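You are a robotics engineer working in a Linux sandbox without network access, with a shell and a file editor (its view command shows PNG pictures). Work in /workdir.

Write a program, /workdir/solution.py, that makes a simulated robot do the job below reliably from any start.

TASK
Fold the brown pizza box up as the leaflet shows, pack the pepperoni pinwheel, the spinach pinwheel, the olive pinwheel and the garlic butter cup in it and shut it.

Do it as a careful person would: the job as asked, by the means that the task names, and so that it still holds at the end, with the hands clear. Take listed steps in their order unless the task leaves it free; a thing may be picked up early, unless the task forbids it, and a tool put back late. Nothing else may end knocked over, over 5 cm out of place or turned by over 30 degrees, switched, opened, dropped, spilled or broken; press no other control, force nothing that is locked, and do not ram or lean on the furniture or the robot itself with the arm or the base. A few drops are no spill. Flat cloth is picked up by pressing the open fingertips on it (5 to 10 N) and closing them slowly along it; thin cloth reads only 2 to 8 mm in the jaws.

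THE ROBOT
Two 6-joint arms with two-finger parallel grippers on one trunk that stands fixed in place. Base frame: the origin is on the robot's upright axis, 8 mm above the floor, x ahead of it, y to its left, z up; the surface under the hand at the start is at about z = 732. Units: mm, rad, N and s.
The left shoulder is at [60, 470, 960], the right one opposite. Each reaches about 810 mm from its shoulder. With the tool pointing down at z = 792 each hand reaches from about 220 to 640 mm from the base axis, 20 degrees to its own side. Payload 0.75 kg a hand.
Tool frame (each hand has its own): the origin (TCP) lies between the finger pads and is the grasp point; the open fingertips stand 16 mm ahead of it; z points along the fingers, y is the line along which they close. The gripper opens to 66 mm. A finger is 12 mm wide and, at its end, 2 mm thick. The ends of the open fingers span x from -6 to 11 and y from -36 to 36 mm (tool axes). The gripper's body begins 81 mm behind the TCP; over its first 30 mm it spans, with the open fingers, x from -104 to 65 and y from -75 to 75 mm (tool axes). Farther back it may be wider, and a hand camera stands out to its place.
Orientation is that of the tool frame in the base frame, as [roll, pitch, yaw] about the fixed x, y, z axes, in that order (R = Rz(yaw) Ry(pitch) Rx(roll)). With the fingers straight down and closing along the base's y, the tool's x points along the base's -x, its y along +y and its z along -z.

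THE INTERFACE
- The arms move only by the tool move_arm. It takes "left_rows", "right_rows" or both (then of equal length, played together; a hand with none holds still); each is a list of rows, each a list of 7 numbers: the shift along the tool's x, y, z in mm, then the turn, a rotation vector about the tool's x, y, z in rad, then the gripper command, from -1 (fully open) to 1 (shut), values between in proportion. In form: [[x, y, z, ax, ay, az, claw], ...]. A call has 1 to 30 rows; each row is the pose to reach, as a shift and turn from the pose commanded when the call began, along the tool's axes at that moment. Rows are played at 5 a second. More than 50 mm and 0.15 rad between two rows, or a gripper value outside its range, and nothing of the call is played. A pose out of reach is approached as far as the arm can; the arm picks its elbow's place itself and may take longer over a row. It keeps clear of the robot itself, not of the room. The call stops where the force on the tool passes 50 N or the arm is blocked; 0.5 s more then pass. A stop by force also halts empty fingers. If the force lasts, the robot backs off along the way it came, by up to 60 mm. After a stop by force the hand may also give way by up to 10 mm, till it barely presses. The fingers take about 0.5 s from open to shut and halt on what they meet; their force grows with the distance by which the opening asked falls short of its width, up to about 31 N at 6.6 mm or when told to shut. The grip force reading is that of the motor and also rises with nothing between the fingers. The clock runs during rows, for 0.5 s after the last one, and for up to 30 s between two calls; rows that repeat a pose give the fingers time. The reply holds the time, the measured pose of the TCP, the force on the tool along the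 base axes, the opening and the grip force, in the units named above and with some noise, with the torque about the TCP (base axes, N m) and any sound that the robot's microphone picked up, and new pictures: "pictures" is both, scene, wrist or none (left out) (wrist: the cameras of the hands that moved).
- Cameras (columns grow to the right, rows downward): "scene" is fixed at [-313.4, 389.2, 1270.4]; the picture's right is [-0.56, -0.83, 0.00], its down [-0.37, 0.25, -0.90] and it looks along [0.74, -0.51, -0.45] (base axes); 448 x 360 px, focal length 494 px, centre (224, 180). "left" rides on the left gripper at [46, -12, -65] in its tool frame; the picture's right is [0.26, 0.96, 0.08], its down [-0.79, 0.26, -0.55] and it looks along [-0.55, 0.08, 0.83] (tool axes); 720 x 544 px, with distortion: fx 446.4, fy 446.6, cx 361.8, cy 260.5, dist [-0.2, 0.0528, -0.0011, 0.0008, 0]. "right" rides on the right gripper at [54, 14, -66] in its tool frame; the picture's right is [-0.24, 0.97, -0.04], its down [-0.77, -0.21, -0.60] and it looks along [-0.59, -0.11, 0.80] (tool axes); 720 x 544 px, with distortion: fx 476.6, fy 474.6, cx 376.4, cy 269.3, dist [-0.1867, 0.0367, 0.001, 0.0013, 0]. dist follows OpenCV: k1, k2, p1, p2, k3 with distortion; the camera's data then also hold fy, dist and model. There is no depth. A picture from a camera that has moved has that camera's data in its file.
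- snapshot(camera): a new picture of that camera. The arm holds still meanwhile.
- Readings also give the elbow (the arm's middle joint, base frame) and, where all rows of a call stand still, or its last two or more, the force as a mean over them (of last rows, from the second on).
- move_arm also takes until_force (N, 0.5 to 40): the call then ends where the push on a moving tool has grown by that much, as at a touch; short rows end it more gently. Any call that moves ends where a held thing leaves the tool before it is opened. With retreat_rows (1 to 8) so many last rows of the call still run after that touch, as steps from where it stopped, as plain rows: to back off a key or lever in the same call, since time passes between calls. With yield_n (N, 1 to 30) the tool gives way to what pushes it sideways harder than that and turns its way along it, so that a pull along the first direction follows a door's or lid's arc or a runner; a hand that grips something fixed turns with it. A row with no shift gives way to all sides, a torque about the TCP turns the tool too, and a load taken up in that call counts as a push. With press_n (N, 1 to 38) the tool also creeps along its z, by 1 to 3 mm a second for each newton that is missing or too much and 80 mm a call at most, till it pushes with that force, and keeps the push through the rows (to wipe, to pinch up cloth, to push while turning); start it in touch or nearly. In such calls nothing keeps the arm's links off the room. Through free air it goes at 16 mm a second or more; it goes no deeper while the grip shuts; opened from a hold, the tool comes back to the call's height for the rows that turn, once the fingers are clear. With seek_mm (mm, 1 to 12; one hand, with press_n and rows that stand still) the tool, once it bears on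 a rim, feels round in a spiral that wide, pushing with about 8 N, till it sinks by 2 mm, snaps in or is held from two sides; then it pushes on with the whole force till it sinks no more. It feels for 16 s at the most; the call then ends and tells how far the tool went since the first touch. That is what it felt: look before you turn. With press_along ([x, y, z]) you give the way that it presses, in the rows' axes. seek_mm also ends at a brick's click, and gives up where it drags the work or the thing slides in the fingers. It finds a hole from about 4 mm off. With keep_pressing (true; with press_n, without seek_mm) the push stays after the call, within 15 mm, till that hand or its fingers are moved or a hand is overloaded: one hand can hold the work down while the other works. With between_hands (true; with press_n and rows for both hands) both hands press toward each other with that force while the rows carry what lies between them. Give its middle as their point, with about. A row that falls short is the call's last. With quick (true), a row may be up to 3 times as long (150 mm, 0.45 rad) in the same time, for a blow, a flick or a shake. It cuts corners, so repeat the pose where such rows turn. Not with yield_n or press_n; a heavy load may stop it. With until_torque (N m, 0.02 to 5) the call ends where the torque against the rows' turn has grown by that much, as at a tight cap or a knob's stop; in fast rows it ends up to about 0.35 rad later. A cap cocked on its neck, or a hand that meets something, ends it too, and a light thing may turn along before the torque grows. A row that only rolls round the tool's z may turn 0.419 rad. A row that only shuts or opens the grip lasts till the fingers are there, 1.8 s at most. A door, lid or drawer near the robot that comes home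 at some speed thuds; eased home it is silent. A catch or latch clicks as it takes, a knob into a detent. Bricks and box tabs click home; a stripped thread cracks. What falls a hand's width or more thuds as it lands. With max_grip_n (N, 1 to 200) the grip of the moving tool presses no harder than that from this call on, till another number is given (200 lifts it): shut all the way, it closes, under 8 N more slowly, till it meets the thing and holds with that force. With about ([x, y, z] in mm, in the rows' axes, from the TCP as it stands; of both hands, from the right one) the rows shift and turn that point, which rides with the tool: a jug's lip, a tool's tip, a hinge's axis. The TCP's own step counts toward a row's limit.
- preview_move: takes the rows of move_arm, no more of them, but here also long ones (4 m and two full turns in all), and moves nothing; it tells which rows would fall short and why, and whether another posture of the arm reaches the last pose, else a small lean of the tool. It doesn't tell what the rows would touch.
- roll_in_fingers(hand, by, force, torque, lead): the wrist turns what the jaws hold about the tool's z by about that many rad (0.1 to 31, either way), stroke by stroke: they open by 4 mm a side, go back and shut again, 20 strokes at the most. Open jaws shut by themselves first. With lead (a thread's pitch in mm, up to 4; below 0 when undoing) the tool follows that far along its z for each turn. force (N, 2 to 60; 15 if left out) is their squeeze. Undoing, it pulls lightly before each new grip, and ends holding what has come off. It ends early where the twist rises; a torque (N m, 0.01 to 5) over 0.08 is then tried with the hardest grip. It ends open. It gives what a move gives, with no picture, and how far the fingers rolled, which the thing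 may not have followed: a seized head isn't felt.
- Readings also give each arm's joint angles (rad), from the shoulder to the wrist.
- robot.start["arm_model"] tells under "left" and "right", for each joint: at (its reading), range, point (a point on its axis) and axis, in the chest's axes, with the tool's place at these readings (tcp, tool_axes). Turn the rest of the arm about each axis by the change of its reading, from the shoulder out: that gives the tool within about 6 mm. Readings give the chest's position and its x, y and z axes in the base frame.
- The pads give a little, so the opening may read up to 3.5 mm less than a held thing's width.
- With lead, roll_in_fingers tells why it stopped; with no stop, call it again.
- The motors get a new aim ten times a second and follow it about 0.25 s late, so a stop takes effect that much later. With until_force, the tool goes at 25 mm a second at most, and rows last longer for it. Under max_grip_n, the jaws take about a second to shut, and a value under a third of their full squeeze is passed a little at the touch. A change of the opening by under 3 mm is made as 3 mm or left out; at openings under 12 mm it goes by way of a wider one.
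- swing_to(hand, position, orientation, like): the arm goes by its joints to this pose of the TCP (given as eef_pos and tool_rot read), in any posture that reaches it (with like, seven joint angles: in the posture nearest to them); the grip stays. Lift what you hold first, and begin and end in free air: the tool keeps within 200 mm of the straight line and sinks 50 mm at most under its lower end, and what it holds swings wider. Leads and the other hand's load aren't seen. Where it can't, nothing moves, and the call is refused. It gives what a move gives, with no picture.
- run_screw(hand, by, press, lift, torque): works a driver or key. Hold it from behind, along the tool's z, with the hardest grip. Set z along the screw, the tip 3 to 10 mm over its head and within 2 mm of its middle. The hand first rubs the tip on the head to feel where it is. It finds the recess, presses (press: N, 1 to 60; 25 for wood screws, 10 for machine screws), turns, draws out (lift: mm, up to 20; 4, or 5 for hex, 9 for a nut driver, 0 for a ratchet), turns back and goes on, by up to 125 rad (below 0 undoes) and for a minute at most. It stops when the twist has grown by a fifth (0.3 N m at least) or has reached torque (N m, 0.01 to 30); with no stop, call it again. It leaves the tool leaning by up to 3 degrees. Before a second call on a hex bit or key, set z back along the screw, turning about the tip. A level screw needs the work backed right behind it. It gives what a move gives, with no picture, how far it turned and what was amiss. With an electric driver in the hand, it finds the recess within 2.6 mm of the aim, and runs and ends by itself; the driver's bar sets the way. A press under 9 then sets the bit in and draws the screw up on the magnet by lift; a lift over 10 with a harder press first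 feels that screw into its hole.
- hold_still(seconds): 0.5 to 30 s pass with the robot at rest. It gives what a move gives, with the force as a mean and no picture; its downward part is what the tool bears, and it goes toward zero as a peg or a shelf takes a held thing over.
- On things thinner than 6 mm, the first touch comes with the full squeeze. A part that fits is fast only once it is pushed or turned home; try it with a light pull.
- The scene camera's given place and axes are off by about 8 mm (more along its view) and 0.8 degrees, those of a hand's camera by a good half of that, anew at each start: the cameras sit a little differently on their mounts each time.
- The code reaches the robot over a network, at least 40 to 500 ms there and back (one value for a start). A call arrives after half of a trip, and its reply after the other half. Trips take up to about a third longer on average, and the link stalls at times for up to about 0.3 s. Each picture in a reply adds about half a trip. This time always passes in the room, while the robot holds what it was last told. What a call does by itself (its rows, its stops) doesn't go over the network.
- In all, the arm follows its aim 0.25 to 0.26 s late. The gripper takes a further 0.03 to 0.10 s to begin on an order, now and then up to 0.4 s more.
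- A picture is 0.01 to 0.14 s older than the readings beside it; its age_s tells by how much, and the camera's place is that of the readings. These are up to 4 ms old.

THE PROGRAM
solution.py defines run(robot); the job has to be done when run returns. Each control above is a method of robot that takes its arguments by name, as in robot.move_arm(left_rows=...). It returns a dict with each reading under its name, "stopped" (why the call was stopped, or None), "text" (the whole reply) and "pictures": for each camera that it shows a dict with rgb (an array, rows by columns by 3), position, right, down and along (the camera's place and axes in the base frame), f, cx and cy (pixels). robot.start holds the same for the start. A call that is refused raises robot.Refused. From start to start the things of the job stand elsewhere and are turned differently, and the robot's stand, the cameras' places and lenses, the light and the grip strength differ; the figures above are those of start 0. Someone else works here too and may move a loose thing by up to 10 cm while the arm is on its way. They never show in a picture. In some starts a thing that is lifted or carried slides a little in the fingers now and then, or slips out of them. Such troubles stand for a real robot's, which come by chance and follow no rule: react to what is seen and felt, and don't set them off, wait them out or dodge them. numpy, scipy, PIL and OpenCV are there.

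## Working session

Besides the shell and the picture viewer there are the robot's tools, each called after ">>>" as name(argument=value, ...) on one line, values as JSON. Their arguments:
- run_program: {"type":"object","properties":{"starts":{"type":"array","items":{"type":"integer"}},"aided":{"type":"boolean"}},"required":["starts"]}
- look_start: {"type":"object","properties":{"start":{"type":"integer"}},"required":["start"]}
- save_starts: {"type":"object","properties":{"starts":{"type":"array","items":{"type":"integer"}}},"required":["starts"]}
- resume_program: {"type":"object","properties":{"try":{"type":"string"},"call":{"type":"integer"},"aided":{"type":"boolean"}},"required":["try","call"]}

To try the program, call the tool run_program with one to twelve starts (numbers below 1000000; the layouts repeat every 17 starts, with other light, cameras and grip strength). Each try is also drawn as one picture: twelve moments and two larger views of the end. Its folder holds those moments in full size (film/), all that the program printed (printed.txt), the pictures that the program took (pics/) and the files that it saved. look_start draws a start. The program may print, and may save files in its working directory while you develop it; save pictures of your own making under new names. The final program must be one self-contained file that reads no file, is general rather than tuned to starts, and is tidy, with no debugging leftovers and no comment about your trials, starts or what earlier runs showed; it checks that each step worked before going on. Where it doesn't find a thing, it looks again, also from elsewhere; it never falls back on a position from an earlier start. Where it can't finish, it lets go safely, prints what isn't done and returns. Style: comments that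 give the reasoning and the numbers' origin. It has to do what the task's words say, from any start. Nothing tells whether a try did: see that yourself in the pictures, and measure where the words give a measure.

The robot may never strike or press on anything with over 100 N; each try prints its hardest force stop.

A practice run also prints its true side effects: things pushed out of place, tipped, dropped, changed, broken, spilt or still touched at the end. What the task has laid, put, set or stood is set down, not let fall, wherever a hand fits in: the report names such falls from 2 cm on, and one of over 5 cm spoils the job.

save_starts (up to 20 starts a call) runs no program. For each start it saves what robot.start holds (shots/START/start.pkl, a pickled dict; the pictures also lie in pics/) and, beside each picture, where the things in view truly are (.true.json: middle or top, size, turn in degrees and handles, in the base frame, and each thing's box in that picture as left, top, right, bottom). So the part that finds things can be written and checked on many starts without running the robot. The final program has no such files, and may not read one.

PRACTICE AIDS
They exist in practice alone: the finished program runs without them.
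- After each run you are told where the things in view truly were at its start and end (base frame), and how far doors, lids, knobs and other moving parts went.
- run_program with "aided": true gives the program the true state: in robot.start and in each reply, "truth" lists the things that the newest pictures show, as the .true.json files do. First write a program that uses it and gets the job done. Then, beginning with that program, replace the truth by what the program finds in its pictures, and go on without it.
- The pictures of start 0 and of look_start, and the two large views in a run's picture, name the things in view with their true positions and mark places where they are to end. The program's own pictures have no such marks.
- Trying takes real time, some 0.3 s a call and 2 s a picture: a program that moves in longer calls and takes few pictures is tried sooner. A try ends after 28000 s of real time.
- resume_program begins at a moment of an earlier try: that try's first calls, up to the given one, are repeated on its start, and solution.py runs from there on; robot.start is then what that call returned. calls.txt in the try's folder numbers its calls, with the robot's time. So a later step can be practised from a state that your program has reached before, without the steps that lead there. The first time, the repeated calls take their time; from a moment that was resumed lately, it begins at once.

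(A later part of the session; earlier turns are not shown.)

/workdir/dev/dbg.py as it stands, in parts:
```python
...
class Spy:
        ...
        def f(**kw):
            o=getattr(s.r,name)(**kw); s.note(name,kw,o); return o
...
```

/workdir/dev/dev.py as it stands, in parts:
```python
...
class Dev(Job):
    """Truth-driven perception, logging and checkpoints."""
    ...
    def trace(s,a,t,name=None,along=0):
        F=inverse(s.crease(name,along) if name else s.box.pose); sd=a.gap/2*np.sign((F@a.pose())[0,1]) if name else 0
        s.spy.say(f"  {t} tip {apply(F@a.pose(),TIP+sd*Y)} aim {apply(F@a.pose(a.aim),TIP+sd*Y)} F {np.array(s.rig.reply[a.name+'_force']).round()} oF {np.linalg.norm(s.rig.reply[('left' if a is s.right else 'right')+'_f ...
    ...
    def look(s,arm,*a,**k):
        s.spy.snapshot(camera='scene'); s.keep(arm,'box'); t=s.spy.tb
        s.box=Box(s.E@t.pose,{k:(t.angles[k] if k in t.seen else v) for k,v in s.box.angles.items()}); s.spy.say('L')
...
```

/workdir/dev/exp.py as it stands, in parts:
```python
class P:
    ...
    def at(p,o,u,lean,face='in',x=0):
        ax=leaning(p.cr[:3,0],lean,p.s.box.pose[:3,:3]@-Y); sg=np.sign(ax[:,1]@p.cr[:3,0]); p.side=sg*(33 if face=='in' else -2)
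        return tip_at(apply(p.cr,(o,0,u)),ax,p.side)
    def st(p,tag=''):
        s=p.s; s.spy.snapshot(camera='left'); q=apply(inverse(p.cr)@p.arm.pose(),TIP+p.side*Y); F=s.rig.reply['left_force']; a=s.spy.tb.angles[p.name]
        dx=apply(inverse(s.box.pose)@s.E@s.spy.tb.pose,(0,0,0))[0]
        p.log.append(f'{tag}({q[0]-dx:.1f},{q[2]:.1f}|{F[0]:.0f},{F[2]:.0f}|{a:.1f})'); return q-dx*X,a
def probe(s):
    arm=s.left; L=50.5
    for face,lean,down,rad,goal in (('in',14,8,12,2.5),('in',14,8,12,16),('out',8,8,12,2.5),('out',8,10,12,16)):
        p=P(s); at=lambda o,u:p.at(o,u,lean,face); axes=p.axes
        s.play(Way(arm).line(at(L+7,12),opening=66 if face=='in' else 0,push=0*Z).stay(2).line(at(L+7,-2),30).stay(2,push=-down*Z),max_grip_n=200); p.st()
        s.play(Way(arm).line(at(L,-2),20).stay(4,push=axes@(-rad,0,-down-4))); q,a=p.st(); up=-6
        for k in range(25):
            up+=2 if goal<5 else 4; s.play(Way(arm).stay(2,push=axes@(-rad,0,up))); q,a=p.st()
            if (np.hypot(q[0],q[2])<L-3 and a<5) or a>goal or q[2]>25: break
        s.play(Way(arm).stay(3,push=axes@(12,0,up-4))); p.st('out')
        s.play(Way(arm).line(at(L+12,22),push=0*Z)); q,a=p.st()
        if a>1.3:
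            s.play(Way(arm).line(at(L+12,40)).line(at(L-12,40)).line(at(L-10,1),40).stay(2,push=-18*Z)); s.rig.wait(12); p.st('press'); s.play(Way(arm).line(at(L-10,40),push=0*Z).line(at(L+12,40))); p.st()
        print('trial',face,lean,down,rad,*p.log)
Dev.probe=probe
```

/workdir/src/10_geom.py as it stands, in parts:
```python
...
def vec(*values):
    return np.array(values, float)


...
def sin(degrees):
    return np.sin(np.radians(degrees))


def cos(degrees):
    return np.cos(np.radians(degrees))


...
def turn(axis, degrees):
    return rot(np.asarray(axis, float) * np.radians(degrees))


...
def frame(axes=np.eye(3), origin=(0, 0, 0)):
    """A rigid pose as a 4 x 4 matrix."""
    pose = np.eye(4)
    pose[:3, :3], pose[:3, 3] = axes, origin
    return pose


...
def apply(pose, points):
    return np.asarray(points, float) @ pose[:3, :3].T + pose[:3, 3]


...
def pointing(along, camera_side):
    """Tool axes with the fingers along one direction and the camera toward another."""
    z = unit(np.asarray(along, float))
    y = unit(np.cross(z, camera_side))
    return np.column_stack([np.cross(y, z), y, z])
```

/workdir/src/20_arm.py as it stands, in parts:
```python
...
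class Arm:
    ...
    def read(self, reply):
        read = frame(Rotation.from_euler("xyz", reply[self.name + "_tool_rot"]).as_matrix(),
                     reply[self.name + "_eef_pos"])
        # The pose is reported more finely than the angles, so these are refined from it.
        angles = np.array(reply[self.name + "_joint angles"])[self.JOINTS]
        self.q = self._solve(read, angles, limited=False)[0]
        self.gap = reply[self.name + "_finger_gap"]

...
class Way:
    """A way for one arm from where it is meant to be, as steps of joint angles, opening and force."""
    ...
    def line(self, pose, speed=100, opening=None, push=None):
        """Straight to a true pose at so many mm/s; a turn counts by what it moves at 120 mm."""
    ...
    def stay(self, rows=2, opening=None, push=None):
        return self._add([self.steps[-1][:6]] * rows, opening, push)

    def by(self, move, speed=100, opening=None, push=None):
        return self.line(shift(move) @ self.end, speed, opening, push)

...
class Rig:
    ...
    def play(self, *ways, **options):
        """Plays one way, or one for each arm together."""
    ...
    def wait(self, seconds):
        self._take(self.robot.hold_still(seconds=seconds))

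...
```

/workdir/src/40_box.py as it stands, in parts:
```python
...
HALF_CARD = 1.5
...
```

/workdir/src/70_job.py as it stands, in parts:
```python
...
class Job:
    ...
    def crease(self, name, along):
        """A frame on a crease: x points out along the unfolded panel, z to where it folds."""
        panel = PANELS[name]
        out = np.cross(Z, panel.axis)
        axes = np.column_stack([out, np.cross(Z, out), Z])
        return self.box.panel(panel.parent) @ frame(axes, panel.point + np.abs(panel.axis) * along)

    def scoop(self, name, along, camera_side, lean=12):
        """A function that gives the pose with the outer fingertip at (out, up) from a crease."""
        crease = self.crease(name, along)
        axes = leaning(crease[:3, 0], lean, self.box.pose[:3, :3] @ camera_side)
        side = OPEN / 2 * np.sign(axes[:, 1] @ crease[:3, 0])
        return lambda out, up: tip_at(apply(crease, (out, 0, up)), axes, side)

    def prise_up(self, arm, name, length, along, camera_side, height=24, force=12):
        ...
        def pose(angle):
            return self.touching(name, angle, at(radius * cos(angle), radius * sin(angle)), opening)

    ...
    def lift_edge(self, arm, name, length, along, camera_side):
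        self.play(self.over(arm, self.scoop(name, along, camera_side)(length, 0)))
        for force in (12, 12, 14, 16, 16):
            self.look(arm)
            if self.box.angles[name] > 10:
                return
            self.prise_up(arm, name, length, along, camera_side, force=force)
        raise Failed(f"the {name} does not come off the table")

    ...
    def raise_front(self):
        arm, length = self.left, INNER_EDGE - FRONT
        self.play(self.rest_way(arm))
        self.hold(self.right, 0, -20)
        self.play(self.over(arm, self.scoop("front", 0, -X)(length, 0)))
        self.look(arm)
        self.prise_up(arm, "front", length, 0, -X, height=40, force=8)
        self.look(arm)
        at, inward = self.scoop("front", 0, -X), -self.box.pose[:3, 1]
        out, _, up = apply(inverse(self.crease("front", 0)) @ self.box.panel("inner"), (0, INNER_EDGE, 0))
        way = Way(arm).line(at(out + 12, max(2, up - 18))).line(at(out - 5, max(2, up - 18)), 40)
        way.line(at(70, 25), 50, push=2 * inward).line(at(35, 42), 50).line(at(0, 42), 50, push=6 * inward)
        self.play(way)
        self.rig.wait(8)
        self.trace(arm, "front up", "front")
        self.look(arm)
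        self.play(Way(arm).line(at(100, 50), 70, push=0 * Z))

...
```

>>> resume_program(try="runs/019_start7", call=80, aided=true)

```text
start 7: the program ran to its end; ended at 262 s after 75 calls; force stops 0; side effects: pinwheel broken; side order is still touched; picture: runs/026_start7/film.png
truly, at the start (base frame, mm): brown pizza box middle [450.0, -235.0, 743.0], turned 176.0 degrees; pepperoni pinwheel middle [432.0, 153.0, 752.0], turned 10.0 degrees; brown pizza box inside top [450.0, -237.0, 745.0], turned 176.0 degrees; spinach pinwheel middle [550.0, 144.0, 752.0], turned 178.0 degrees; olive pinwheel middle [624.0, 138.0, 752.0], turned 91.0 degrees; garlic butter cup middle [331.0, 94.0, 752.0], turned -84.0 degrees; brown pizza box right side middle [333.0, -227.0, 743.0], turned to 0.0 degrees (shut 90.0, open 0.0); brown pizza box back wall middle [441.0, -357.0, 743.0], turned to -0.0 degrees (shut 90.0, open 0.0); brown pizza box front wall middle [459.0, -113.0, 743.0], turned to -0.0 degrees (shut 90.0, open 0.0); brown pizza box left side middle [567.0, -244.0, 743.0], turned to 0.0 degrees (shut 90.0, open 0.0); brown pizza box right back ear middle [325.0, -348.0, 743.0], turned to 0.0 degrees (shut 90.0, open 0.0); brown pizza box right front ear middle [342.0, -105.0, 743.0], turned to -0.0 degrees (shut 90.0, open 0.0); brown pizza box wall top middle [461.0, -85.0, 743.0], turned to -0.0 degrees (shut 90.0, open 0.0); brown pizza box left back ear middle [558.0, -365.0, 743.0], turned to 0.0 degrees (shut 90.0, open 0.0); brown pizza box inner wall middle [463.0, -56.0, 743.0], turned to 0.0 degrees (shut 90.0, open 0.0); brown pizza box left front ear middle [576.0, -122.0, 743.0], turned to -0.0 degrees (shut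 90.0, open 0.0)
truly, at the end (base frame, mm): brown pizza box middle [379.0, 106.0, 743.0], turned -179.0 degrees; pepperoni pinwheel middle [573.0, 386.0, 752.0], turned 41.0 degrees; brown pizza box inside top [379.0, 105.0, 745.0], turned -179.0 degrees; olive pinwheel middle [414.0, 385.0, 752.0], turned 110.0 degrees; garlic butter cup middle [341.0, 388.0, 752.0], turned -47.0 degrees; brown pizza box left side middle [496.0, 109.0, 744.0], turned to 1.0 degrees (shut 90.0, open 0.0); brown pizza box left front ear middle [493.0, 232.0, 744.0], turned to 0.0 degrees (shut 90.0, open 0.0); brown pizza box right side middle [262.0, 103.0, 744.0], turned to 0.1 degrees (shut 90.0, open 0.0); brown pizza box back wall middle [382.0, -16.0, 743.0], turned to 0.0 degrees (shut 90.0, open 0.0); brown pizza box front wall middle [376.0, 229.0, 744.0], turned to 0.0 degrees (shut 90.0, open 0.0); brown pizza box wall top middle [376.0, 257.0, 744.0], turned to -0.0 degrees (shut 90.0, open 0.0); brown pizza box right back ear middle [265.0, -18.0, 744.0], turned to 0.0 degrees (shut 90.0, open 0.0); brown pizza box right front ear middle [259.0, 226.0, 744.0], turned to 0.0 degrees (shut 90.0, open 0.0); brown pizza box inner wall middle [375.0, 286.0, 744.0], turned to -0.0 degrees (shut 90.0, open 0.0); brown pizza box left back ear middle [499.0, -13.0, 744.0], turned to 0.1 degrees (shut 90.0, open 0.0); brown pizza box lid middle [385.0, -133.0, 743.0], turned to -0.0 degrees (shut 90.0, open 0.0)
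truly, parts that move: brown pizza box right side turns from 90 (shut) to 0 (open) degrees: 0 at the start, 0 to 0.1 on the way, 0.1 at the end; brown pizza box back wall turns from 90 (shut) to 0 (open) degrees: -0 at the start, -0 to -0 on the way, 0 at the end; brown pizza box front wall turns from 90 (shut) to 0 (open) degrees: -0 at the start, -0 to -0 on the way, 0 at the end; brown pizza box left side turns from 90 (shut) to 0 (open) degrees: 0 at the start, 0 to 12.5 on the way, 1 at the end; brown pizza box right back ear turns from 90 (shut) to 0 (open) degrees: 0 at the start, 0 to 0 on the way, 0 at the end; brown pizza box right front ear turns from 90 (shut) to 0 (open) degrees: -0 at the start, -0 to -0 on the way, 0 at the end; brown pizza box wall top turns from 90 (shut) to 0 (open) degrees: -0 at the start, -0 to -0 on the way, -0 at the end; brown pizza box left back ear turns from 90 (shut) to 0 (open) degrees: 0 at the start, 0 to 0.1 on the way, 0.1 at the end
```

```bash
cd /workdir && ./pr 'trial|Fail|#' 900
```

```text
== runs/026_start7
trial in 14 8 12 (58.5,-1.7|-5,12|0.1) (51.4,-1.2|15,2|0.1) (51.3,-1.2|17,-1|0.0) (51.1,-0.8|17,-4|0.5) (50.7,0.3|13,-3|2.1) (51.4,0.6|18,-4|2.4) (51.4,1.5|12,-4|3.4) out(66.2,5.5|6,-4|1.1) (66.1,23.3|-9,1|1.1)
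trial in 14 8 12 (57.4,-1.7|3,15|1.1) (51.6,-1.7|20,8|0.9) (51.2,-1.6|25,-3|1.0) (50.8,1.7|10,-4|4.6) (50.9,2.8|15,-5|5.7) (50.8,5.6|9,-6|9.1) (50.5,8.8|9,-6|12.5) (38.9,18.9|0,-4|-0.0) out(70.5,28.6|2,-2|-0.0) (65.0,25.9|-10,0|-0.0)
trial out 8 8 12 (58.4,-1.4|4,11|0.0) (50.6,-1.5|16,6|-0.0) (50.5,1.1|5,-2|3.6) out(56.2,-1.4|-1,2|-0.0) (64.0,23.6|-11,2|-0.0)
trial out 8 10 12 (56.0,-1.3|-2,16|0.0) (50.5,-1.6|17,4|-0.0) (50.5,-1.1|18,-2|0.6) (50.6,0.5|12,-3|2.4) (50.7,2.5|17,-4|3.9) (35.3,7.6|9,-4|1.0) out(69.9,17.0|11,-2|1.0) (65.6,24.0|-11,0|1.0)
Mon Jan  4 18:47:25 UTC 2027
```

```bash
cd /workdir && grep -n "def prise_up" -A16 runs/018_start7/solution.py | cut -c1-200; sed 's/  */ /g' runs/018_start7/printed.txt | grep -v '^ *$' | cut -c1-200 | grep -A14 "STEP raise"
```

```text
661:    def prise_up(self, arm, name, length, along, camera_side, to=45, force=10):
662-        at, axes = self.scoop(name, along, camera_side), self.crease(name, along)[:3, :3]
663-        way = Way(arm).line(at(length + 9, 12)).line(at(length + 9, -2), 30).stay(2, push=-8 * Z)
664-        self.play(way.line(at(length, -2), 20).stay(2, push=axes @ (-force, 0, -8)))
665-        self.trace(arm, "edge", name, along)
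666-        way = Way(arm)
667-        for angle in np.linspace(0, to, 9)[1:]:
668-            way.line(at(length * cos(angle) + sin(angle), length * sin(angle) - cos(angle)), 40,
669-                     push=axes @ turn(-Y, angle) @ (-force, 0, 3))
670-        self.play(way.stay(5))
671-        self.trace(arm, "prised", name, along)
672-        self.play(Way(arm).line(at(length + 12, length * sin(to)), 60, push=0 * Z))
673-        self.box.angles[name] = to / 2
674-
675-    def touching(self, name, angle, pose, opening):
676-        """Moves a pose along a panel's normal till the fingers just touch its outer face."""
677-        panel = self.box.folded({name: angle}).panel(name)
STEP raise_sides call 58
[63 159s] L | 450 -235 743 yaw -4 
[64 166s] slid tip [-118.6 331.7 -0.8] aim [-123.6 338.8 4.1] F [ -6. -15. 19.] oF 4 gap 66 | 403 59 743 yaw 0 
[66 166s] L | 403 59 743 yaw 0 
[67 170s] slid tip [-72.3 90.1 -1.5] aim [-78.8 97.8 3.6] F [ -2. -11. 17.] oF 4 gap 66 | 384 100 743 yaw 1 
[69 170s] L | 384 100 743 yaw 1 
[70 172s] slid tip [-58. 57.1 -1.6] aim [-65.3 62.6 3.3] F [ -4. -16. 18.] oF 4 gap 66 | 379 106 743 yaw 1 
[72 172s] L | 379 106 743 yaw 1 
[78 192s] L | 379 107 743 yaw 1 
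[79 196s] edge tip [51.4 1.2 -1.4] aim [50.5 0. -2. ] F [10. 2. -0.] oF 29 gap 66 | 379 107 743 yaw 1 
[80 200s] prised tip [19.5 -6.2 24.7] aim [36.2 0. 35. ] F [ 9. -7. -2.] oF 22 gap 66 | 377 108 743 yaw 1 
[83 201s] L | 377 108 743 yaw 1 
[84 205s] edge tip [51. 1.6 -1.5] aim [50.5 0. -2. ] F [19. -3. 4.] oF 27 gap 66 | 377 108 743 yaw 1 
[85 208s] prised tip [16.2 -7. 21.4] aim [36.2 0. 35. ] F [ 9. -7. -4.] oF 22 gap 66 | 374 108 743 yaw 2 
[88 210s] L | 374 108 743 yaw 2 
```

```bash
cd /workdir
python3 - <<'E'
t=open('dev/exp.py').read()
t=t[:t.index('def probe')]+'''def probe(s):
    arm=s.left; L=50.5
    for two,rad,speed,stepwise,top in ((0,14,5,1,12),(0,14,5,0,12),(0,14,12,0,12),(0,9,5,0,12),(1,9,5,0,12),(1,9,12,0,12),(1,13,6,2,45)):
        p=P(s); at=lambda o,u:p.at(o,u,13); axes=p.axes
        s.play(Way(arm).line(at(L+7,12),push=0*Z).line(at(L+7,-2),30).stay(2,push=-8*Z))
        for goal in ([4] if two else [])+[top]:
            s.play(Way(arm).line(at(L,-1.5),15).stay(4,push=axes@(-rad,0,-10))); q,a=p.st('in')
            w=Way(arm).line(at(L,-.5),1,push=axes@(-rad,0,0))
            for ang in np.arange(2,goal+1,2):
                w.line(at(L*cos(ang)+1.5*sin(ang),L*sin(ang)-1.5*cos(ang)),speed,push=axes@turn(-Y,ang)@(-rad,0,min(3,ang/4)))
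                if stepwise==1 or stepwise==2 and ang%8==0: s.play(w); w=Way(arm); p.st()
            s.play(w.stay(1)); p.st('top')
            if goal==4: s.play(Way(arm).line(at(L+4,2),10,push=0*Z).line(at(L+4,-2),10,push=-8*Z)); p.st('back')
        s.play(Way(arm).by(axes@(14,0,0),20,push=0*Z).line(at(L+12,22))); q,a=p.st()
        if a>1.5:
            s.play(Way(arm).line(at(L+12,50)).line(at(L-20,50)).line(at(L-10,1),40).stay(2,push=-18*Z)); s.rig.wait(15); p.st('press'); s.play(Way(arm).line(at(L-20,50),push=0*Z).line(at(L+12,50))); p.st()
        print('trial',two,rad,speed,*p.log)
Dev.probe=probe
'''
open('dev/exp.py','w').write(t)
E
./mk probe 019_start7 prep
```

```text
resume runs/019_start7 80
```

>>> resume_program(try="runs/019_start7", call=80, aided=true)

```text
start 7: the program ran to its end; ended at 350 s after 111 calls; force stops 0; side effects: pinwheel broken; side order is still touched; picture: runs/027_start7/film.png
truly, at the start (base frame, mm): brown pizza box middle [450.0, -235.0, 743.0], turned 176.0 degrees; pepperoni pinwheel middle [432.0, 153.0, 752.0], turned 10.0 degrees; brown pizza box inside top [450.0, -237.0, 745.0], turned 176.0 degrees; spinach pinwheel middle [550.0, 144.0, 752.0], turned 178.0 degrees; olive pinwheel middle [624.0, 138.0, 752.0], turned 91.0 degrees; garlic butter cup middle [331.0, 94.0, 752.0], turned -84.0 degrees; brown pizza box right side middle [333.0, -227.0, 743.0], turned to 0.0 degrees (shut 90.0, open 0.0); brown pizza box back wall middle [441.0, -357.0, 743.0], turned to -0.0 degrees (shut 90.0, open 0.0); brown pizza box front wall middle [459.0, -113.0, 743.0], turned to -0.0 degrees (shut 90.0, open 0.0); brown pizza box left side middle [567.0, -244.0, 743.0], turned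 to 0.0 degrees (shut 90.0, open 0.0); brown pizza box right back ear middle [325.0, -348.0, 743.0], turned to 0.0 degrees (shut 90.0, open 0.0); brown pizza box right front ear middle [342.0, -105.0, 743.0], turned to -0.0 degrees (shut 90.0, open 0.0); brown pizza box wall top middle [461.0, -85.0, 743.0], turned to -0.0 degrees (shut 90.0, open 0.0); brown pizza box left back ear middle [558.0, -365.0, 743.0], turned to 0.0 degrees (shut 90.0, open 0.0); brown pizza box inner wall middle [463.0, -56.0, 743.0], turned to 0.0 degrees (shut 90.0, open 0.0); brown pizza box left front ear middle [576.0, -122.0, 743.0], turned to -0.0 degrees (shut 90.0, open 0.0)
truly, at the end (base frame, mm): brown pizza box middle [375.0, 108.0, 743.0], turned -178.0 degrees; pepperoni pinwheel middle [573.0, 386.0, 752.0], turned 41.0 degrees; brown pizza box inside top [375.0, 106.0, 745.0], turned -178.0 degrees; spinach pinwheel middle [494.0, 388.0, 752.0], turned -159.0 degrees; olive pinwheel middle [414.0, 385.0, 752.0], turned 110.0 degrees; garlic butter cup middle [341.0, 388.0, 752.0], turned -47.0 degrees; brown pizza box left side middle [491.0, 112.0, 747.0], turned to 8.5 degrees (shut 90.0, open 0.0); brown pizza box right side middle [258.0, 103.0, 744.0], turned to 0.1 degrees (shut 90.0, open 0.0); brown pizza box left front ear middle [487.0, 235.0, 747.0], turned to 0.1 degrees (shut 90.0, open 0.0); brown pizza box front wall middle [370.0, 230.0, 744.0], turned to 0.0 degrees (shut 90.0, open 0.0); brown pizza box back wall middle [379.0, -15.0, 743.0], turned to 0.0 degrees (shut 90.0, open 0.0); brown pizza box wall top middle [369.0, 259.0, 744.0], turned to -0.0 degrees (shut 90.0, open 0.0); brown pizza box right back ear middle [262.0, -19.0, 744.0], turned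 to 0.0 degrees (shut 90.0, open 0.0); brown pizza box right front ear middle [253.0, 226.0, 744.0], turned to 0.0 degrees (shut 90.0, open 0.0); brown pizza box inner wall middle [368.0, 287.0, 744.0], turned to -0.0 degrees (shut 90.0, open 0.0); brown pizza box left back ear middle [496.0, -10.0, 747.0], turned to 0.1 degrees (shut 90.0, open 0.0)
truly, parts that move: brown pizza box right side turns from 90 (shut) to 0 (open) degrees: 0 at the start, 0 to 0.1 on the way, 0.1 at the end; brown pizza box back wall turns from 90 (shut) to 0 (open) degrees: -0 at the start, -0 to -0 on the way, 0 at the end; brown pizza box front wall turns from 90 (shut) to 0 (open) degrees: -0 at the start, -0 to 0.1 on the way, 0 at the end; brown pizza box left side turns from 90 (shut) to 0 (open) degrees: 0 at the start, 0 to 51.4 on the way, 8.5 at the end; brown pizza box right back ear turns from 90 (shut) to 0 (open) degrees: 0 at the start, 0 to 0 on the way, 0 at the end; brown pizza box right front ear turns from 90 (shut) to 0 (open) degrees: -0 at the start, -0 to -0 on the way, 0 at the end; brown pizza box wall top turns from 90 (shut) to 0 (open) degrees: -0 at the start, -0 to -0 on the way, -0 at the end; brown pizza box left back ear turns from 90 (shut) to 0 (open) degrees: 0 at the start, 0 to 0.1 on the way, 0.1 at the end
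```

```bash
cd /workdir && ./pr 'trial|Fail|#' 900
```

```text
== runs/027_start7
trial 0 14 5 in(51.0,-1.4|19,1|0.1) (50.7,1.0|24,-4|2.8) (50.6,1.5|24,-4|3.2) (50.4,2.2|22,-5|4.1) (50.3,3.8|22,-5|5.9) (50.5,5.3|21,-5|7.7) (50.0,7.8|24,-4|10.5) top(49.8,7.9|23,-4|10.5) (63.5,18.4|0,-3|0.0)
trial 0 14 5 in(51.2,-1.5|21,4|-0.0) top(50.3,8.9|24,-5|11.8) (60.1,21.2|6,-5|0.0)
trial 0 14 12 in(51.0,-1.5|24,2|-0.0) top(49.9,9.8|20,-4|13.3) (61.4,22.1|7,-3|0.0)
trial 0 9 5 in(51.3,-1.5|17,4|-0.0) top(50.1,9.0|18,-6|11.8) (62.2,21.4|11,-3|-0.0)
trial 1 9 5 in(51.0,-1.6|11,2|-0.0) top(51.1,1.3|13,-4|3.3) back(54.8,-1.7|-6,14|0.3) in(51.6,-1.3|14,5|0.3) top(50.1,9.4|21,-6|12.7) (62.1,21.2|10,-3|0.0)
trial 1 9 12 in(51.4,-1.3|17,4|-0.0) top(51.3,2.3|19,-5|4.2) back(55.3,-1.5|-9,13|0.3) in(51.6,-1.4|16,4|0.3) top(50.2,9.5|20,-6|12.5) (63.0,22.4|9,-4|0.1)
trial 1 13 6 in(51.2,-1.4|23,2|0.1) top(50.8,3.7|21,-5|5.7) back(53.7,-1.8|-10,12|1.3) in(51.1,-1.3|16,1|1.2) (50.7,5.7|23,-5|9.2) (49.0,12.1|23,-4|16.6) (46.8,18.7|19,-3|24.7) (44.0,24.2|20,-1|31.6) (37.8,30.3|18,1|43.8) top(28.3,24.6|15,-2|51.4) (63.3,25.7|-9,1|23.6) press(43.3,0.9|-9,21|-0.0) (64.4,53.0|-9,0|8.5)
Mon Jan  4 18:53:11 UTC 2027
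```

```bash
cd /workdir
python3 - <<'E'
t=open('src/70_job.py').read()
a=t.index('    def prise_up'); b=t.index('    def touching')
t=t[:a]+'''    def prise_up(self, arm, name, length, along, camera_side, to=36, force=11):
        at, axes = self.scoop(name, along, camera_side), self.crease(name, along)[:3, :3]
        way = Way(arm).line(at(length + 7, 12)).line(at(length + 7, -2), 30).stay(2, push=-8 * Z)
        self.play(way.line(at(length, -HALF_CARD), 15).stay(4, push=axes @ (-force, 0, -10)))
        way = Way(arm).line(at(length, 1 - HALF_CARD), 1, push=axes @ (-force, 0, 0))
        for angle in np.arange(3, to + 1, 3):
            out, _, up = turn(-Y, angle) @ (length, 0, -HALF_CARD)
            way.line(at(out, up), 6 + up, push=axes @ turn(-Y, angle) @ (-force, 0, min(3, up / 4)))
        self.play(way)
        self.rig.wait(3)
        self.trace(arm, "prised", name, along)
        self.play(Way(arm).by(axes @ (length + 12 - out, 0, 0), 30, push=0 * Z))
        self.box.angles[name] = to / 2

'''+t[b:]
t=t.replace("for force in (12, 12, 14, 16, 16):","for force in (11, 12, 14, 16, 16):").replace("height=40, force=8","to=24, force=8")
open('src/70_job.py','w').write(t)
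E
echo > dev/exp.py; ./mk raise_sides,fold_ears,raise_front,roll_over 019_start7 prep && ./mock
```

```text
resume runs/019_start7 80
raise_sides
   prise_up:664 lift_edge:713  l:fS
   prise_up:669 lift_edge:713  l:fS
   bend:697 raise_panel:718 {'hands': 22.38} l:fFE l:fS
   bend:704 raise_panel:718 {'hands': 22.38}
   prise_up:664 lift_edge:713  l:nS
   prise_up:669 lift_edge:713  l:nS
   bend:697 raise_panel:718 {'hands': 12.7} l:nFE l:nS
   bend:704 raise_panel:718 {'hands': 12.7}
fold_ears
   bend:697 fold_ear:735  l:fFE
   bend:697 fold_ear:735  l:nFE
   bend:697 fold_ear:735  r:fBE
   bend:697 fold_ear:735  r:nBE
raise_front
   prise_up:664 raise_front:752  l:inner
   prise_up:669 raise_front:752  l:inner
   raise_front:758 <module>:48  l:inner
roll_over
   roll_over:778 <module>:48 {'hands': 27.42}
   roll_over:781 <module>:48 {'hands': 27.42}
seconds 255.4
```

>>> resume_program(try="runs/019_start7", call=80, aided=true)

```text
start 7: the program ran to its end; ended at 320 s after 51 calls; force stops 0; side effects: pinwheel broken; side order is still touched; picture: runs/028_start7/film.png
truly, at the start (base frame, mm): brown pizza box middle [450.0, -235.0, 743.0], turned 176.0 degrees; pepperoni pinwheel middle [432.0, 153.0, 752.0], turned 10.0 degrees; brown pizza box inside top [450.0, -237.0, 745.0], turned 176.0 degrees; spinach pinwheel middle [550.0, 144.0, 752.0], turned 178.0 degrees; olive pinwheel middle [624.0, 138.0, 752.0], turned 91.0 degrees; garlic butter cup middle [331.0, 94.0, 752.0], turned -84.0 degrees; brown pizza box right side middle [333.0, -227.0, 743.0], turned to 0.0 degrees (shut 90.0, open 0.0); brown pizza box back wall middle [441.0, -357.0, 743.0], turned to -0.0 degrees (shut 90.0, open 0.0); brown pizza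 box front wall middle [459.0, -113.0, 743.0], turned to -0.0 degrees (shut 90.0, open 0.0); brown pizza box left side middle [567.0, -244.0, 743.0], turned to 0.0 degrees (shut 90.0, open 0.0); brown pizza box right back ear middle [325.0, -348.0, 743.0], turned to 0.0 degrees (shut 90.0, open 0.0); brown pizza box right front ear middle [342.0, -105.0, 743.0], turned to -0.0 degrees (shut 90.0, open 0.0); brown pizza box wall top middle [461.0, -85.0, 743.0], turned to -0.0 degrees (shut 90.0, open 0.0); brown pizza box left back ear middle [558.0, -365.0, 743.0], turned to 0.0 degrees (shut 90.0, open 0.0); brown pizza box inner wall middle [463.0, -56.0, 743.0], turned to 0.0 degrees (shut 90.0, open 0.0); brown pizza box left front ear middle [576.0, -122.0, 743.0], turned to -0.0 degrees (shut 90.0, open 0.0)
truly, at the end (base frame, mm): brown pizza box middle [401.0, 58.0, 743.0], turned 178.0 degrees; pepperoni pinwheel middle [573.0, 386.0, 752.0], turned 41.0 degrees; brown pizza box inside top [400.0, 56.0, 745.0], turned 178.0 degrees; spinach pinwheel middle [494.0, 388.0, 752.0], turned -159.0 degrees; olive pinwheel middle [414.0, 385.0, 752.0], turned 110.0 degrees; garlic butter cup middle [341.0, 388.0, 752.0], turned -47.0 degrees; brown pizza box left side middle [497.0, 54.0, 769.0], turned to 79.1 degrees (shut 90.0, open 0.0); brown pizza box back wall middle [395.0, -64.0, 743.0], turned to 0.0 degrees (shut 90.0, open 0.0); brown pizza box left back ear middle [492.0, -68.0, 768.0], turned to -0.6 degrees (shut 90.0, open 0.0); brown pizza box right side middle [283.0, 63.0, 744.0], turned to 0.1 degrees (shut 90.0, open 0.0); brown pizza box front wall middle [406.0, 180.0, 744.0], turned to 0.0 degrees (shut 90.0, open 0.0); brown pizza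 box right back ear middle [278.0, -59.0, 744.0], turned to 0.1 degrees (shut 90.0, open 0.0); brown pizza box left front ear middle [502.0, 176.0, 768.0], turned to -0.6 degrees (shut 90.0, open 0.0); brown pizza box wall top middle [407.0, 209.0, 744.0], turned to -0.0 degrees (shut 90.0, open 0.0); brown pizza box lid middle [390.0, -181.0, 743.0], turned to -0.0 degrees (shut 90.0, open 0.0); brown pizza box right front ear middle [289.0, 185.0, 744.0], turned to 0.0 degrees (shut 90.0, open 0.0)
truly, parts that move: brown pizza box right side turns from 90 (shut) to 0 (open) degrees: 0 at the start, 0 to 0.1 on the way, 0.1 at the end; brown pizza box back wall turns from 90 (shut) to 0 (open) degrees: -0 at the start, -0 to -0 on the way, 0 at the end; brown pizza box front wall turns from 90 (shut) to 0 (open) degrees: -0 at the start, -0 to 0.1 on the way, 0 at the end; brown pizza box left side turns from 90 (shut) to 0 (open) degrees: 0 at the start, 0 to 134.5 on the way, 79.1 at the end; brown pizza box right back ear turns from 90 (shut) to 0 (open) degrees: 0 at the start, 0 to 0.1 on the way, 0.1 at the end; brown pizza box right front ear turns from 90 (shut) to 0 (open) degrees: -0 at the start, -0 to -0 on the way, 0 at the end; brown pizza box wall top turns from 90 (shut) to 0 (open) degrees: -0 at the start, -0 to -0 on the way, -0 at the end; brown pizza box left back ear turns from 90 (shut) to 0 (open) degrees: 0 at the start, -0.6 to 0.1 on the way, -0.6 at the end
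```

```bash
cd /workdir && ./pr . 230
```

```text
== runs/028_start7
STEP raise_sides call 82
[7 209s] L | 380 106 743 yaw 1 
[13 227s] L | 381 106 743 yaw 1 
[16 240s] prised tip [20.3 -7.9 15.8] aim [41.6 0. 28.5] F [10. -7. -3.] oF 21 gap 66 | 378 106 743 yaw 2 
[19 242s] L | 378 106 743 yaw 2 
[22 255s] prised tip [19. -7.6 15.1] aim [41.6 0. 28.5] F [11. -7. -3.] oF 22 gap 66 | 376 107 743 yaw 2 fS=1
[25 257s] L | 376 107 743 yaw 2 fS=1
[28 270s] prised tip [37.8 3.5 25.8] aim [41.7 0. 28.5] F [21. -4. 1.] oF 25 gap 66 | 372 107 743 yaw 3 fS=34
[31 272s] L | 372 107 743 yaw 3 fS=16
[33 286s] pushed to 140 tip [-25.7 80.6 27.6] aim [-27.8 82. 25.3] F [8. -3. 1.] oF 22 gap 66 | 372 107 743 yaw 3 fS=134
[36 289s] L | 372 107 743 yaw 3 fS=79
[41 306s] L | 373 108 743 yaw 3 fS=79
[42 310s] slid tip [42. -49.6 0.1] aim [44.2 -46.3 4.1] F [4. 6. 3.] oF 6 gap 66 | 393 72 743 yaw -0 fS=79
[44 310s] L | 393 72 743 yaw -0 fS=79
[45 314s] slid tip [35.6 -27.7 -0.2] aim [37.2 -24.5 3.9] F [6. 7. 6.] oF 6 gap 66 | 399 63 743 yaw -2 fS=79
[47 314s] L | 399 63 743 yaw -2 fS=79
[48 317s] slid tip [34. -25.9 -0.1] aim [34.8 -22.5 3.7] F [5. 4. 5.] oF 6 gap 66 | 400 59 743 yaw -2 fS=79
[50 317s] L | 400 59 743 yaw -2 fS=79
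[51 320s] slid tip [33.8 -25.8 -0. ] aim [34.9 -21.8 3.9] F [3. 2. 5.] oF 6 gap 66 | 401 58 743 yaw -3 fS=79
Traceback (most recent call last):
 File "solution.py", line 938, in run
 print('STEP',st,'call',j.spy.n+BASE); getattr(j,st)()
 ~~~~~~~~~~~~~^^
 File "solution.py", line 726, in raise_sides
 self.slide_box(self.right, *place)
 ~~~~~~~~~~~~~~^^^^^^^^^^^^^^^^^^^^
 File "solution.py", line 643, in slide_box
 raise Failed("the box does not slide to where both hands reach it")
<run_path>.Failed: the box does not slide to where both hands reach it
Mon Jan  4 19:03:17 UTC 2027
```

```bash
cd /workdir && cat > dev/exp.py <<'E'
def probe(s):
    arm=s.left; L=50.5; name='far side'
    for rad in (7,4.5):
      for var in 'abcd':
        s.look(arm); cr=s.crease(name,45); axes=cr[:3,:3]; o_,e_=axes[:,0],s.box.pose[:3,1]; log=[]
        def at(o,u,lean=13,tilt=0,yaw=0):
            ax=pointing(-Z-np.tan(np.radians(lean))*o_-np.tan(np.radians(tilt))*e_,-e_-np.tan(np.radians(yaw))*o_)
            return frame(ax,apply(cr,(o,0,u))-ax@vec(8 if var=='d' else 3,33*np.sign(ax[:,1]@o_),16.2))
        def st(t=''):
            s.spy.snapshot(camera='left'); log.append(f"{t}{s.spy.tb.angles[name]:.1f}")
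        def arc(w,a0,a1,f,r):
            for ang in np.arange(a0+2,a1+1,2): w.line(at(L*cos(ang)+1.5*sin(ang),L*sin(ang)-1.5*cos(ang),*f(ang)),6,push=axes@turn(-Y,ang)@(-r,0,min(3,ang/4)))
            return w
        k={'a':(13,),'b':(2,),'c':(10,),'d':(10,0,14)}[var]; down=22 if var=='b' else 8
        s.play(Way(arm).line(at(L+7,12,*k),push=0*Z).line(at(L+7,-2,*k),30).stay(2,push=-8*Z))
        def engage(r): s.play(Way(arm).line(at(L,-1.5,*k),15).stay(4,push=axes@(-13,0,-8)).stay(3,push=axes@(-13,0,-down)).line(at(L,-.5,*k),1,push=axes@(-r,0,0)))
        if var=='a': engage(rad); s.play(arc(Way(arm),0,12,lambda a:k,rad))
        if var=='b': engage(13); s.play(arc(Way(arm),0,4,lambda a:(2+3*a,),13)); st('m'); s.play(arc(Way(arm).stay(3,push=axes@(-rad,0,1)),4,12,lambda a:(14,),rad))
        if var=='c':
            engage(13); s.play(arc(Way(arm),0,4,lambda a:k,13)); st('m'); s.play(Way(arm).line(at(L+5,6,*k),6,push=0*Z).line(at(L+5,-2,*k),15,push=-8*Z)); st('gap')
            engage(rad); s.play(arc(Way(arm),0,12,lambda a:k,rad))
        if var=='d':
            engage(13); s.play(arc(Way(arm),0,4,lambda a:k,13)); st('m')
            s.play(Way(arm).line(at(L,2.5,10,16,14),15)); st('t'); s.play(Way(arm).line(at(L,3,18,16,-5),15)); st('y')
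            s.play(arc(Way(arm).stay(3,push=axes@(-rad,0,1)),4,12,lambda a:(18,16,-5),rad))
        st('top')
        for r in (rad-2,rad-4,rad-6): s.play(Way(arm).stay(3,push=axes@turn(-Y,12)@(-r,0,3))); st(f'r{r}:')
        s.play(Way(arm).by(axes@(14,0,0),20,push=0*Z).line(at(L+12,22))); st('end')
        if s.spy.tb.angles[name]>.3:
            s.play(Way(arm).line(at(L-12,22)).line(at(L-10,1),40).stay(2,push=-8*Z).line(at(L-10,22),push=0*Z).line(at(L+12,22))); st()
        print('trial',var,rad,*log)
Dev.probe=probe
E
./mk probe 019_start7 prep
```

```text
resume runs/019_start7 80
```

>>> resume_program(try="runs/019_start7", call=80, aided=true)

```text
start 7: the program ran to its end; ended at 400 s after 145 calls; force stops 0; side effects: pinwheel broken; side order is still touched; picture: runs/029_start7/film.png
truly, at the start (base frame, mm): brown pizza box middle [450.0, -235.0, 743.0], turned 176.0 degrees; pepperoni pinwheel middle [432.0, 153.0, 752.0], turned 10.0 degrees; brown pizza box inside top [450.0, -237.0, 745.0], turned 176.0 degrees; spinach pinwheel middle [550.0, 144.0, 752.0], turned 178.0 degrees; olive pinwheel middle [624.0, 138.0, 752.0], turned 91.0 degrees; garlic butter cup middle [331.0, 94.0, 752.0], turned -84.0 degrees; brown pizza box right side middle [333.0, -227.0, 743.0], turned to 0.0 degrees (shut 90.0, open 0.0); brown pizza box back wall middle [441.0, -357.0, 743.0], turned to -0.0 degrees (shut 90.0, open 0.0); brown pizza box front wall middle [459.0, -113.0, 743.0], turned to -0.0 degrees (shut 90.0, open 0.0); brown pizza box left side middle [567.0, -244.0, 743.0], turned to 0.0 degrees (shut 90.0, open 0.0); brown pizza box right back ear middle [325.0, -348.0, 743.0], turned to 0.0 degrees (shut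 90.0, open 0.0); brown pizza box right front ear middle [342.0, -105.0, 743.0], turned to -0.0 degrees (shut 90.0, open 0.0); brown pizza box wall top middle [461.0, -85.0, 743.0], turned to -0.0 degrees (shut 90.0, open 0.0); brown pizza box left back ear middle [558.0, -365.0, 743.0], turned to 0.0 degrees (shut 90.0, open 0.0); brown pizza box inner wall middle [463.0, -56.0, 743.0], turned to 0.0 degrees (shut 90.0, open 0.0); brown pizza box left front ear middle [576.0, -122.0, 743.0], turned to -0.0 degrees (shut 90.0, open 0.0)
truly, at the end (base frame, mm): brown pizza box middle [376.0, 108.0, 743.0], turned -178.0 degrees; pepperoni pinwheel middle [573.0, 386.0, 752.0], turned 41.0 degrees; brown pizza box inside top [376.0, 106.0, 745.0], turned -178.0 degrees; spinach pinwheel middle [494.0, 388.0, 752.0], turned -159.0 degrees; olive pinwheel middle [414.0, 385.0, 752.0], turned 110.0 degrees; garlic butter cup middle [341.0, 388.0, 752.0], turned -47.0 degrees; brown pizza box left side middle [493.0, 112.0, 744.0], turned to 0.0 degrees (shut 90.0, open 0.0); brown pizza box left front ear middle [489.0, 234.0, 744.0], turned to 0.0 degrees (shut 90.0, open 0.0); brown pizza box right side middle [259.0, 104.0, 744.0], turned to 0.1 degrees (shut 90.0, open 0.0); brown pizza box front wall middle [372.0, 230.0, 744.0], turned to 0.0 degrees (shut 90.0, open 0.0); brown pizza box back wall middle [380.0, -14.0, 743.0], turned to 0.0 degrees (shut 90.0, open 0.0); brown pizza box wall top middle [371.0, 259.0, 744.0], turned to -0.0 degrees (shut 90.0, open 0.0); brown pizza box right back ear middle [263.0, -18.0, 744.0], turned to 0.0 degrees (shut 90.0, open 0.0); brown pizza box right front ear middle [255.0, 226.0, 744.0], turned to 0.0 degrees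 (shut 90.0, open 0.0); brown pizza box inner wall middle [370.0, 287.0, 744.0], turned to -0.0 degrees (shut 90.0, open 0.0); brown pizza box left back ear middle [497.0, -10.0, 744.0], turned to 0.0 degrees (shut 90.0, open 0.0)
truly, parts that move: brown pizza box right side turns from 90 (shut) to 0 (open) degrees: 0 at the start, 0 to 0.1 on the way, 0.1 at the end; brown pizza box back wall turns from 90 (shut) to 0 (open) degrees: -0 at the start, -0 to -0 on the way, 0 at the end; brown pizza box front wall turns from 90 (shut) to 0 (open) degrees: -0 at the start, -0 to -0 on the way, 0 at the end; brown pizza box left side turns from 90 (shut) to 0 (open) degrees: 0 at the start, 0 to 14 on the way, 0 at the end; brown pizza box right back ear turns from 90 (shut) to 0 (open) degrees: 0 at the start, 0 to 0 on the way, 0 at the end; brown pizza box right front ear turns from 90 (shut) to 0 (open) degrees: -0 at the start, -0 to -0 on the way, 0 at the end; brown pizza box wall top turns from 90 (shut) to 0 (open) degrees: -0 at the start, -0 to -0 on the way, -0 at the end; brown pizza box left back ear turns from 90 (shut) to 0 (open) degrees: 0 at the start, 0 to 0.1 on the way, 0 at the end
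```

```bash
cd /workdir && ./pr 'trial|Fail|#|Error' 300
```

```text
== runs/029_start7
trial a 7 top11.6 r5:11.9 r3:0.0 r1:0.0 end0.0
trial b 7 m2.8 top0.5 r5:0.5 r3:0.5 r1:0.5 end0.5 -0.0
trial c 7 m7.2 gap1.1 top12.1 r5:12.8 r3:12.9 r1:13.7 end0.0
trial d 7 m3.8 t5.5 y5.1 top12.7 r5:13.8 r3:13.4 r1:14.0 end0.0
trial a 4.5 top0.0 r2.5:0.0 r0.5:0.0 r-1.5:0.0 end0.0
trial b 4.5 m2.1 top1.1 r2.5:1.1 r0.5:1.1 r-1.5:1.1 end1.1 -0.0
trial c 4.5 m5.2 gap0.2 top10.7 r2.5:-0.0 r0.5:-0.0 r-1.5:-0.0 end0.0
trial d 4.5 m4.8 t5.4 y4.4 top12.9 r2.5:13.6 r0.5:13.7 r-1.5:12.4 end0.0
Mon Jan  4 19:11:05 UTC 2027
```

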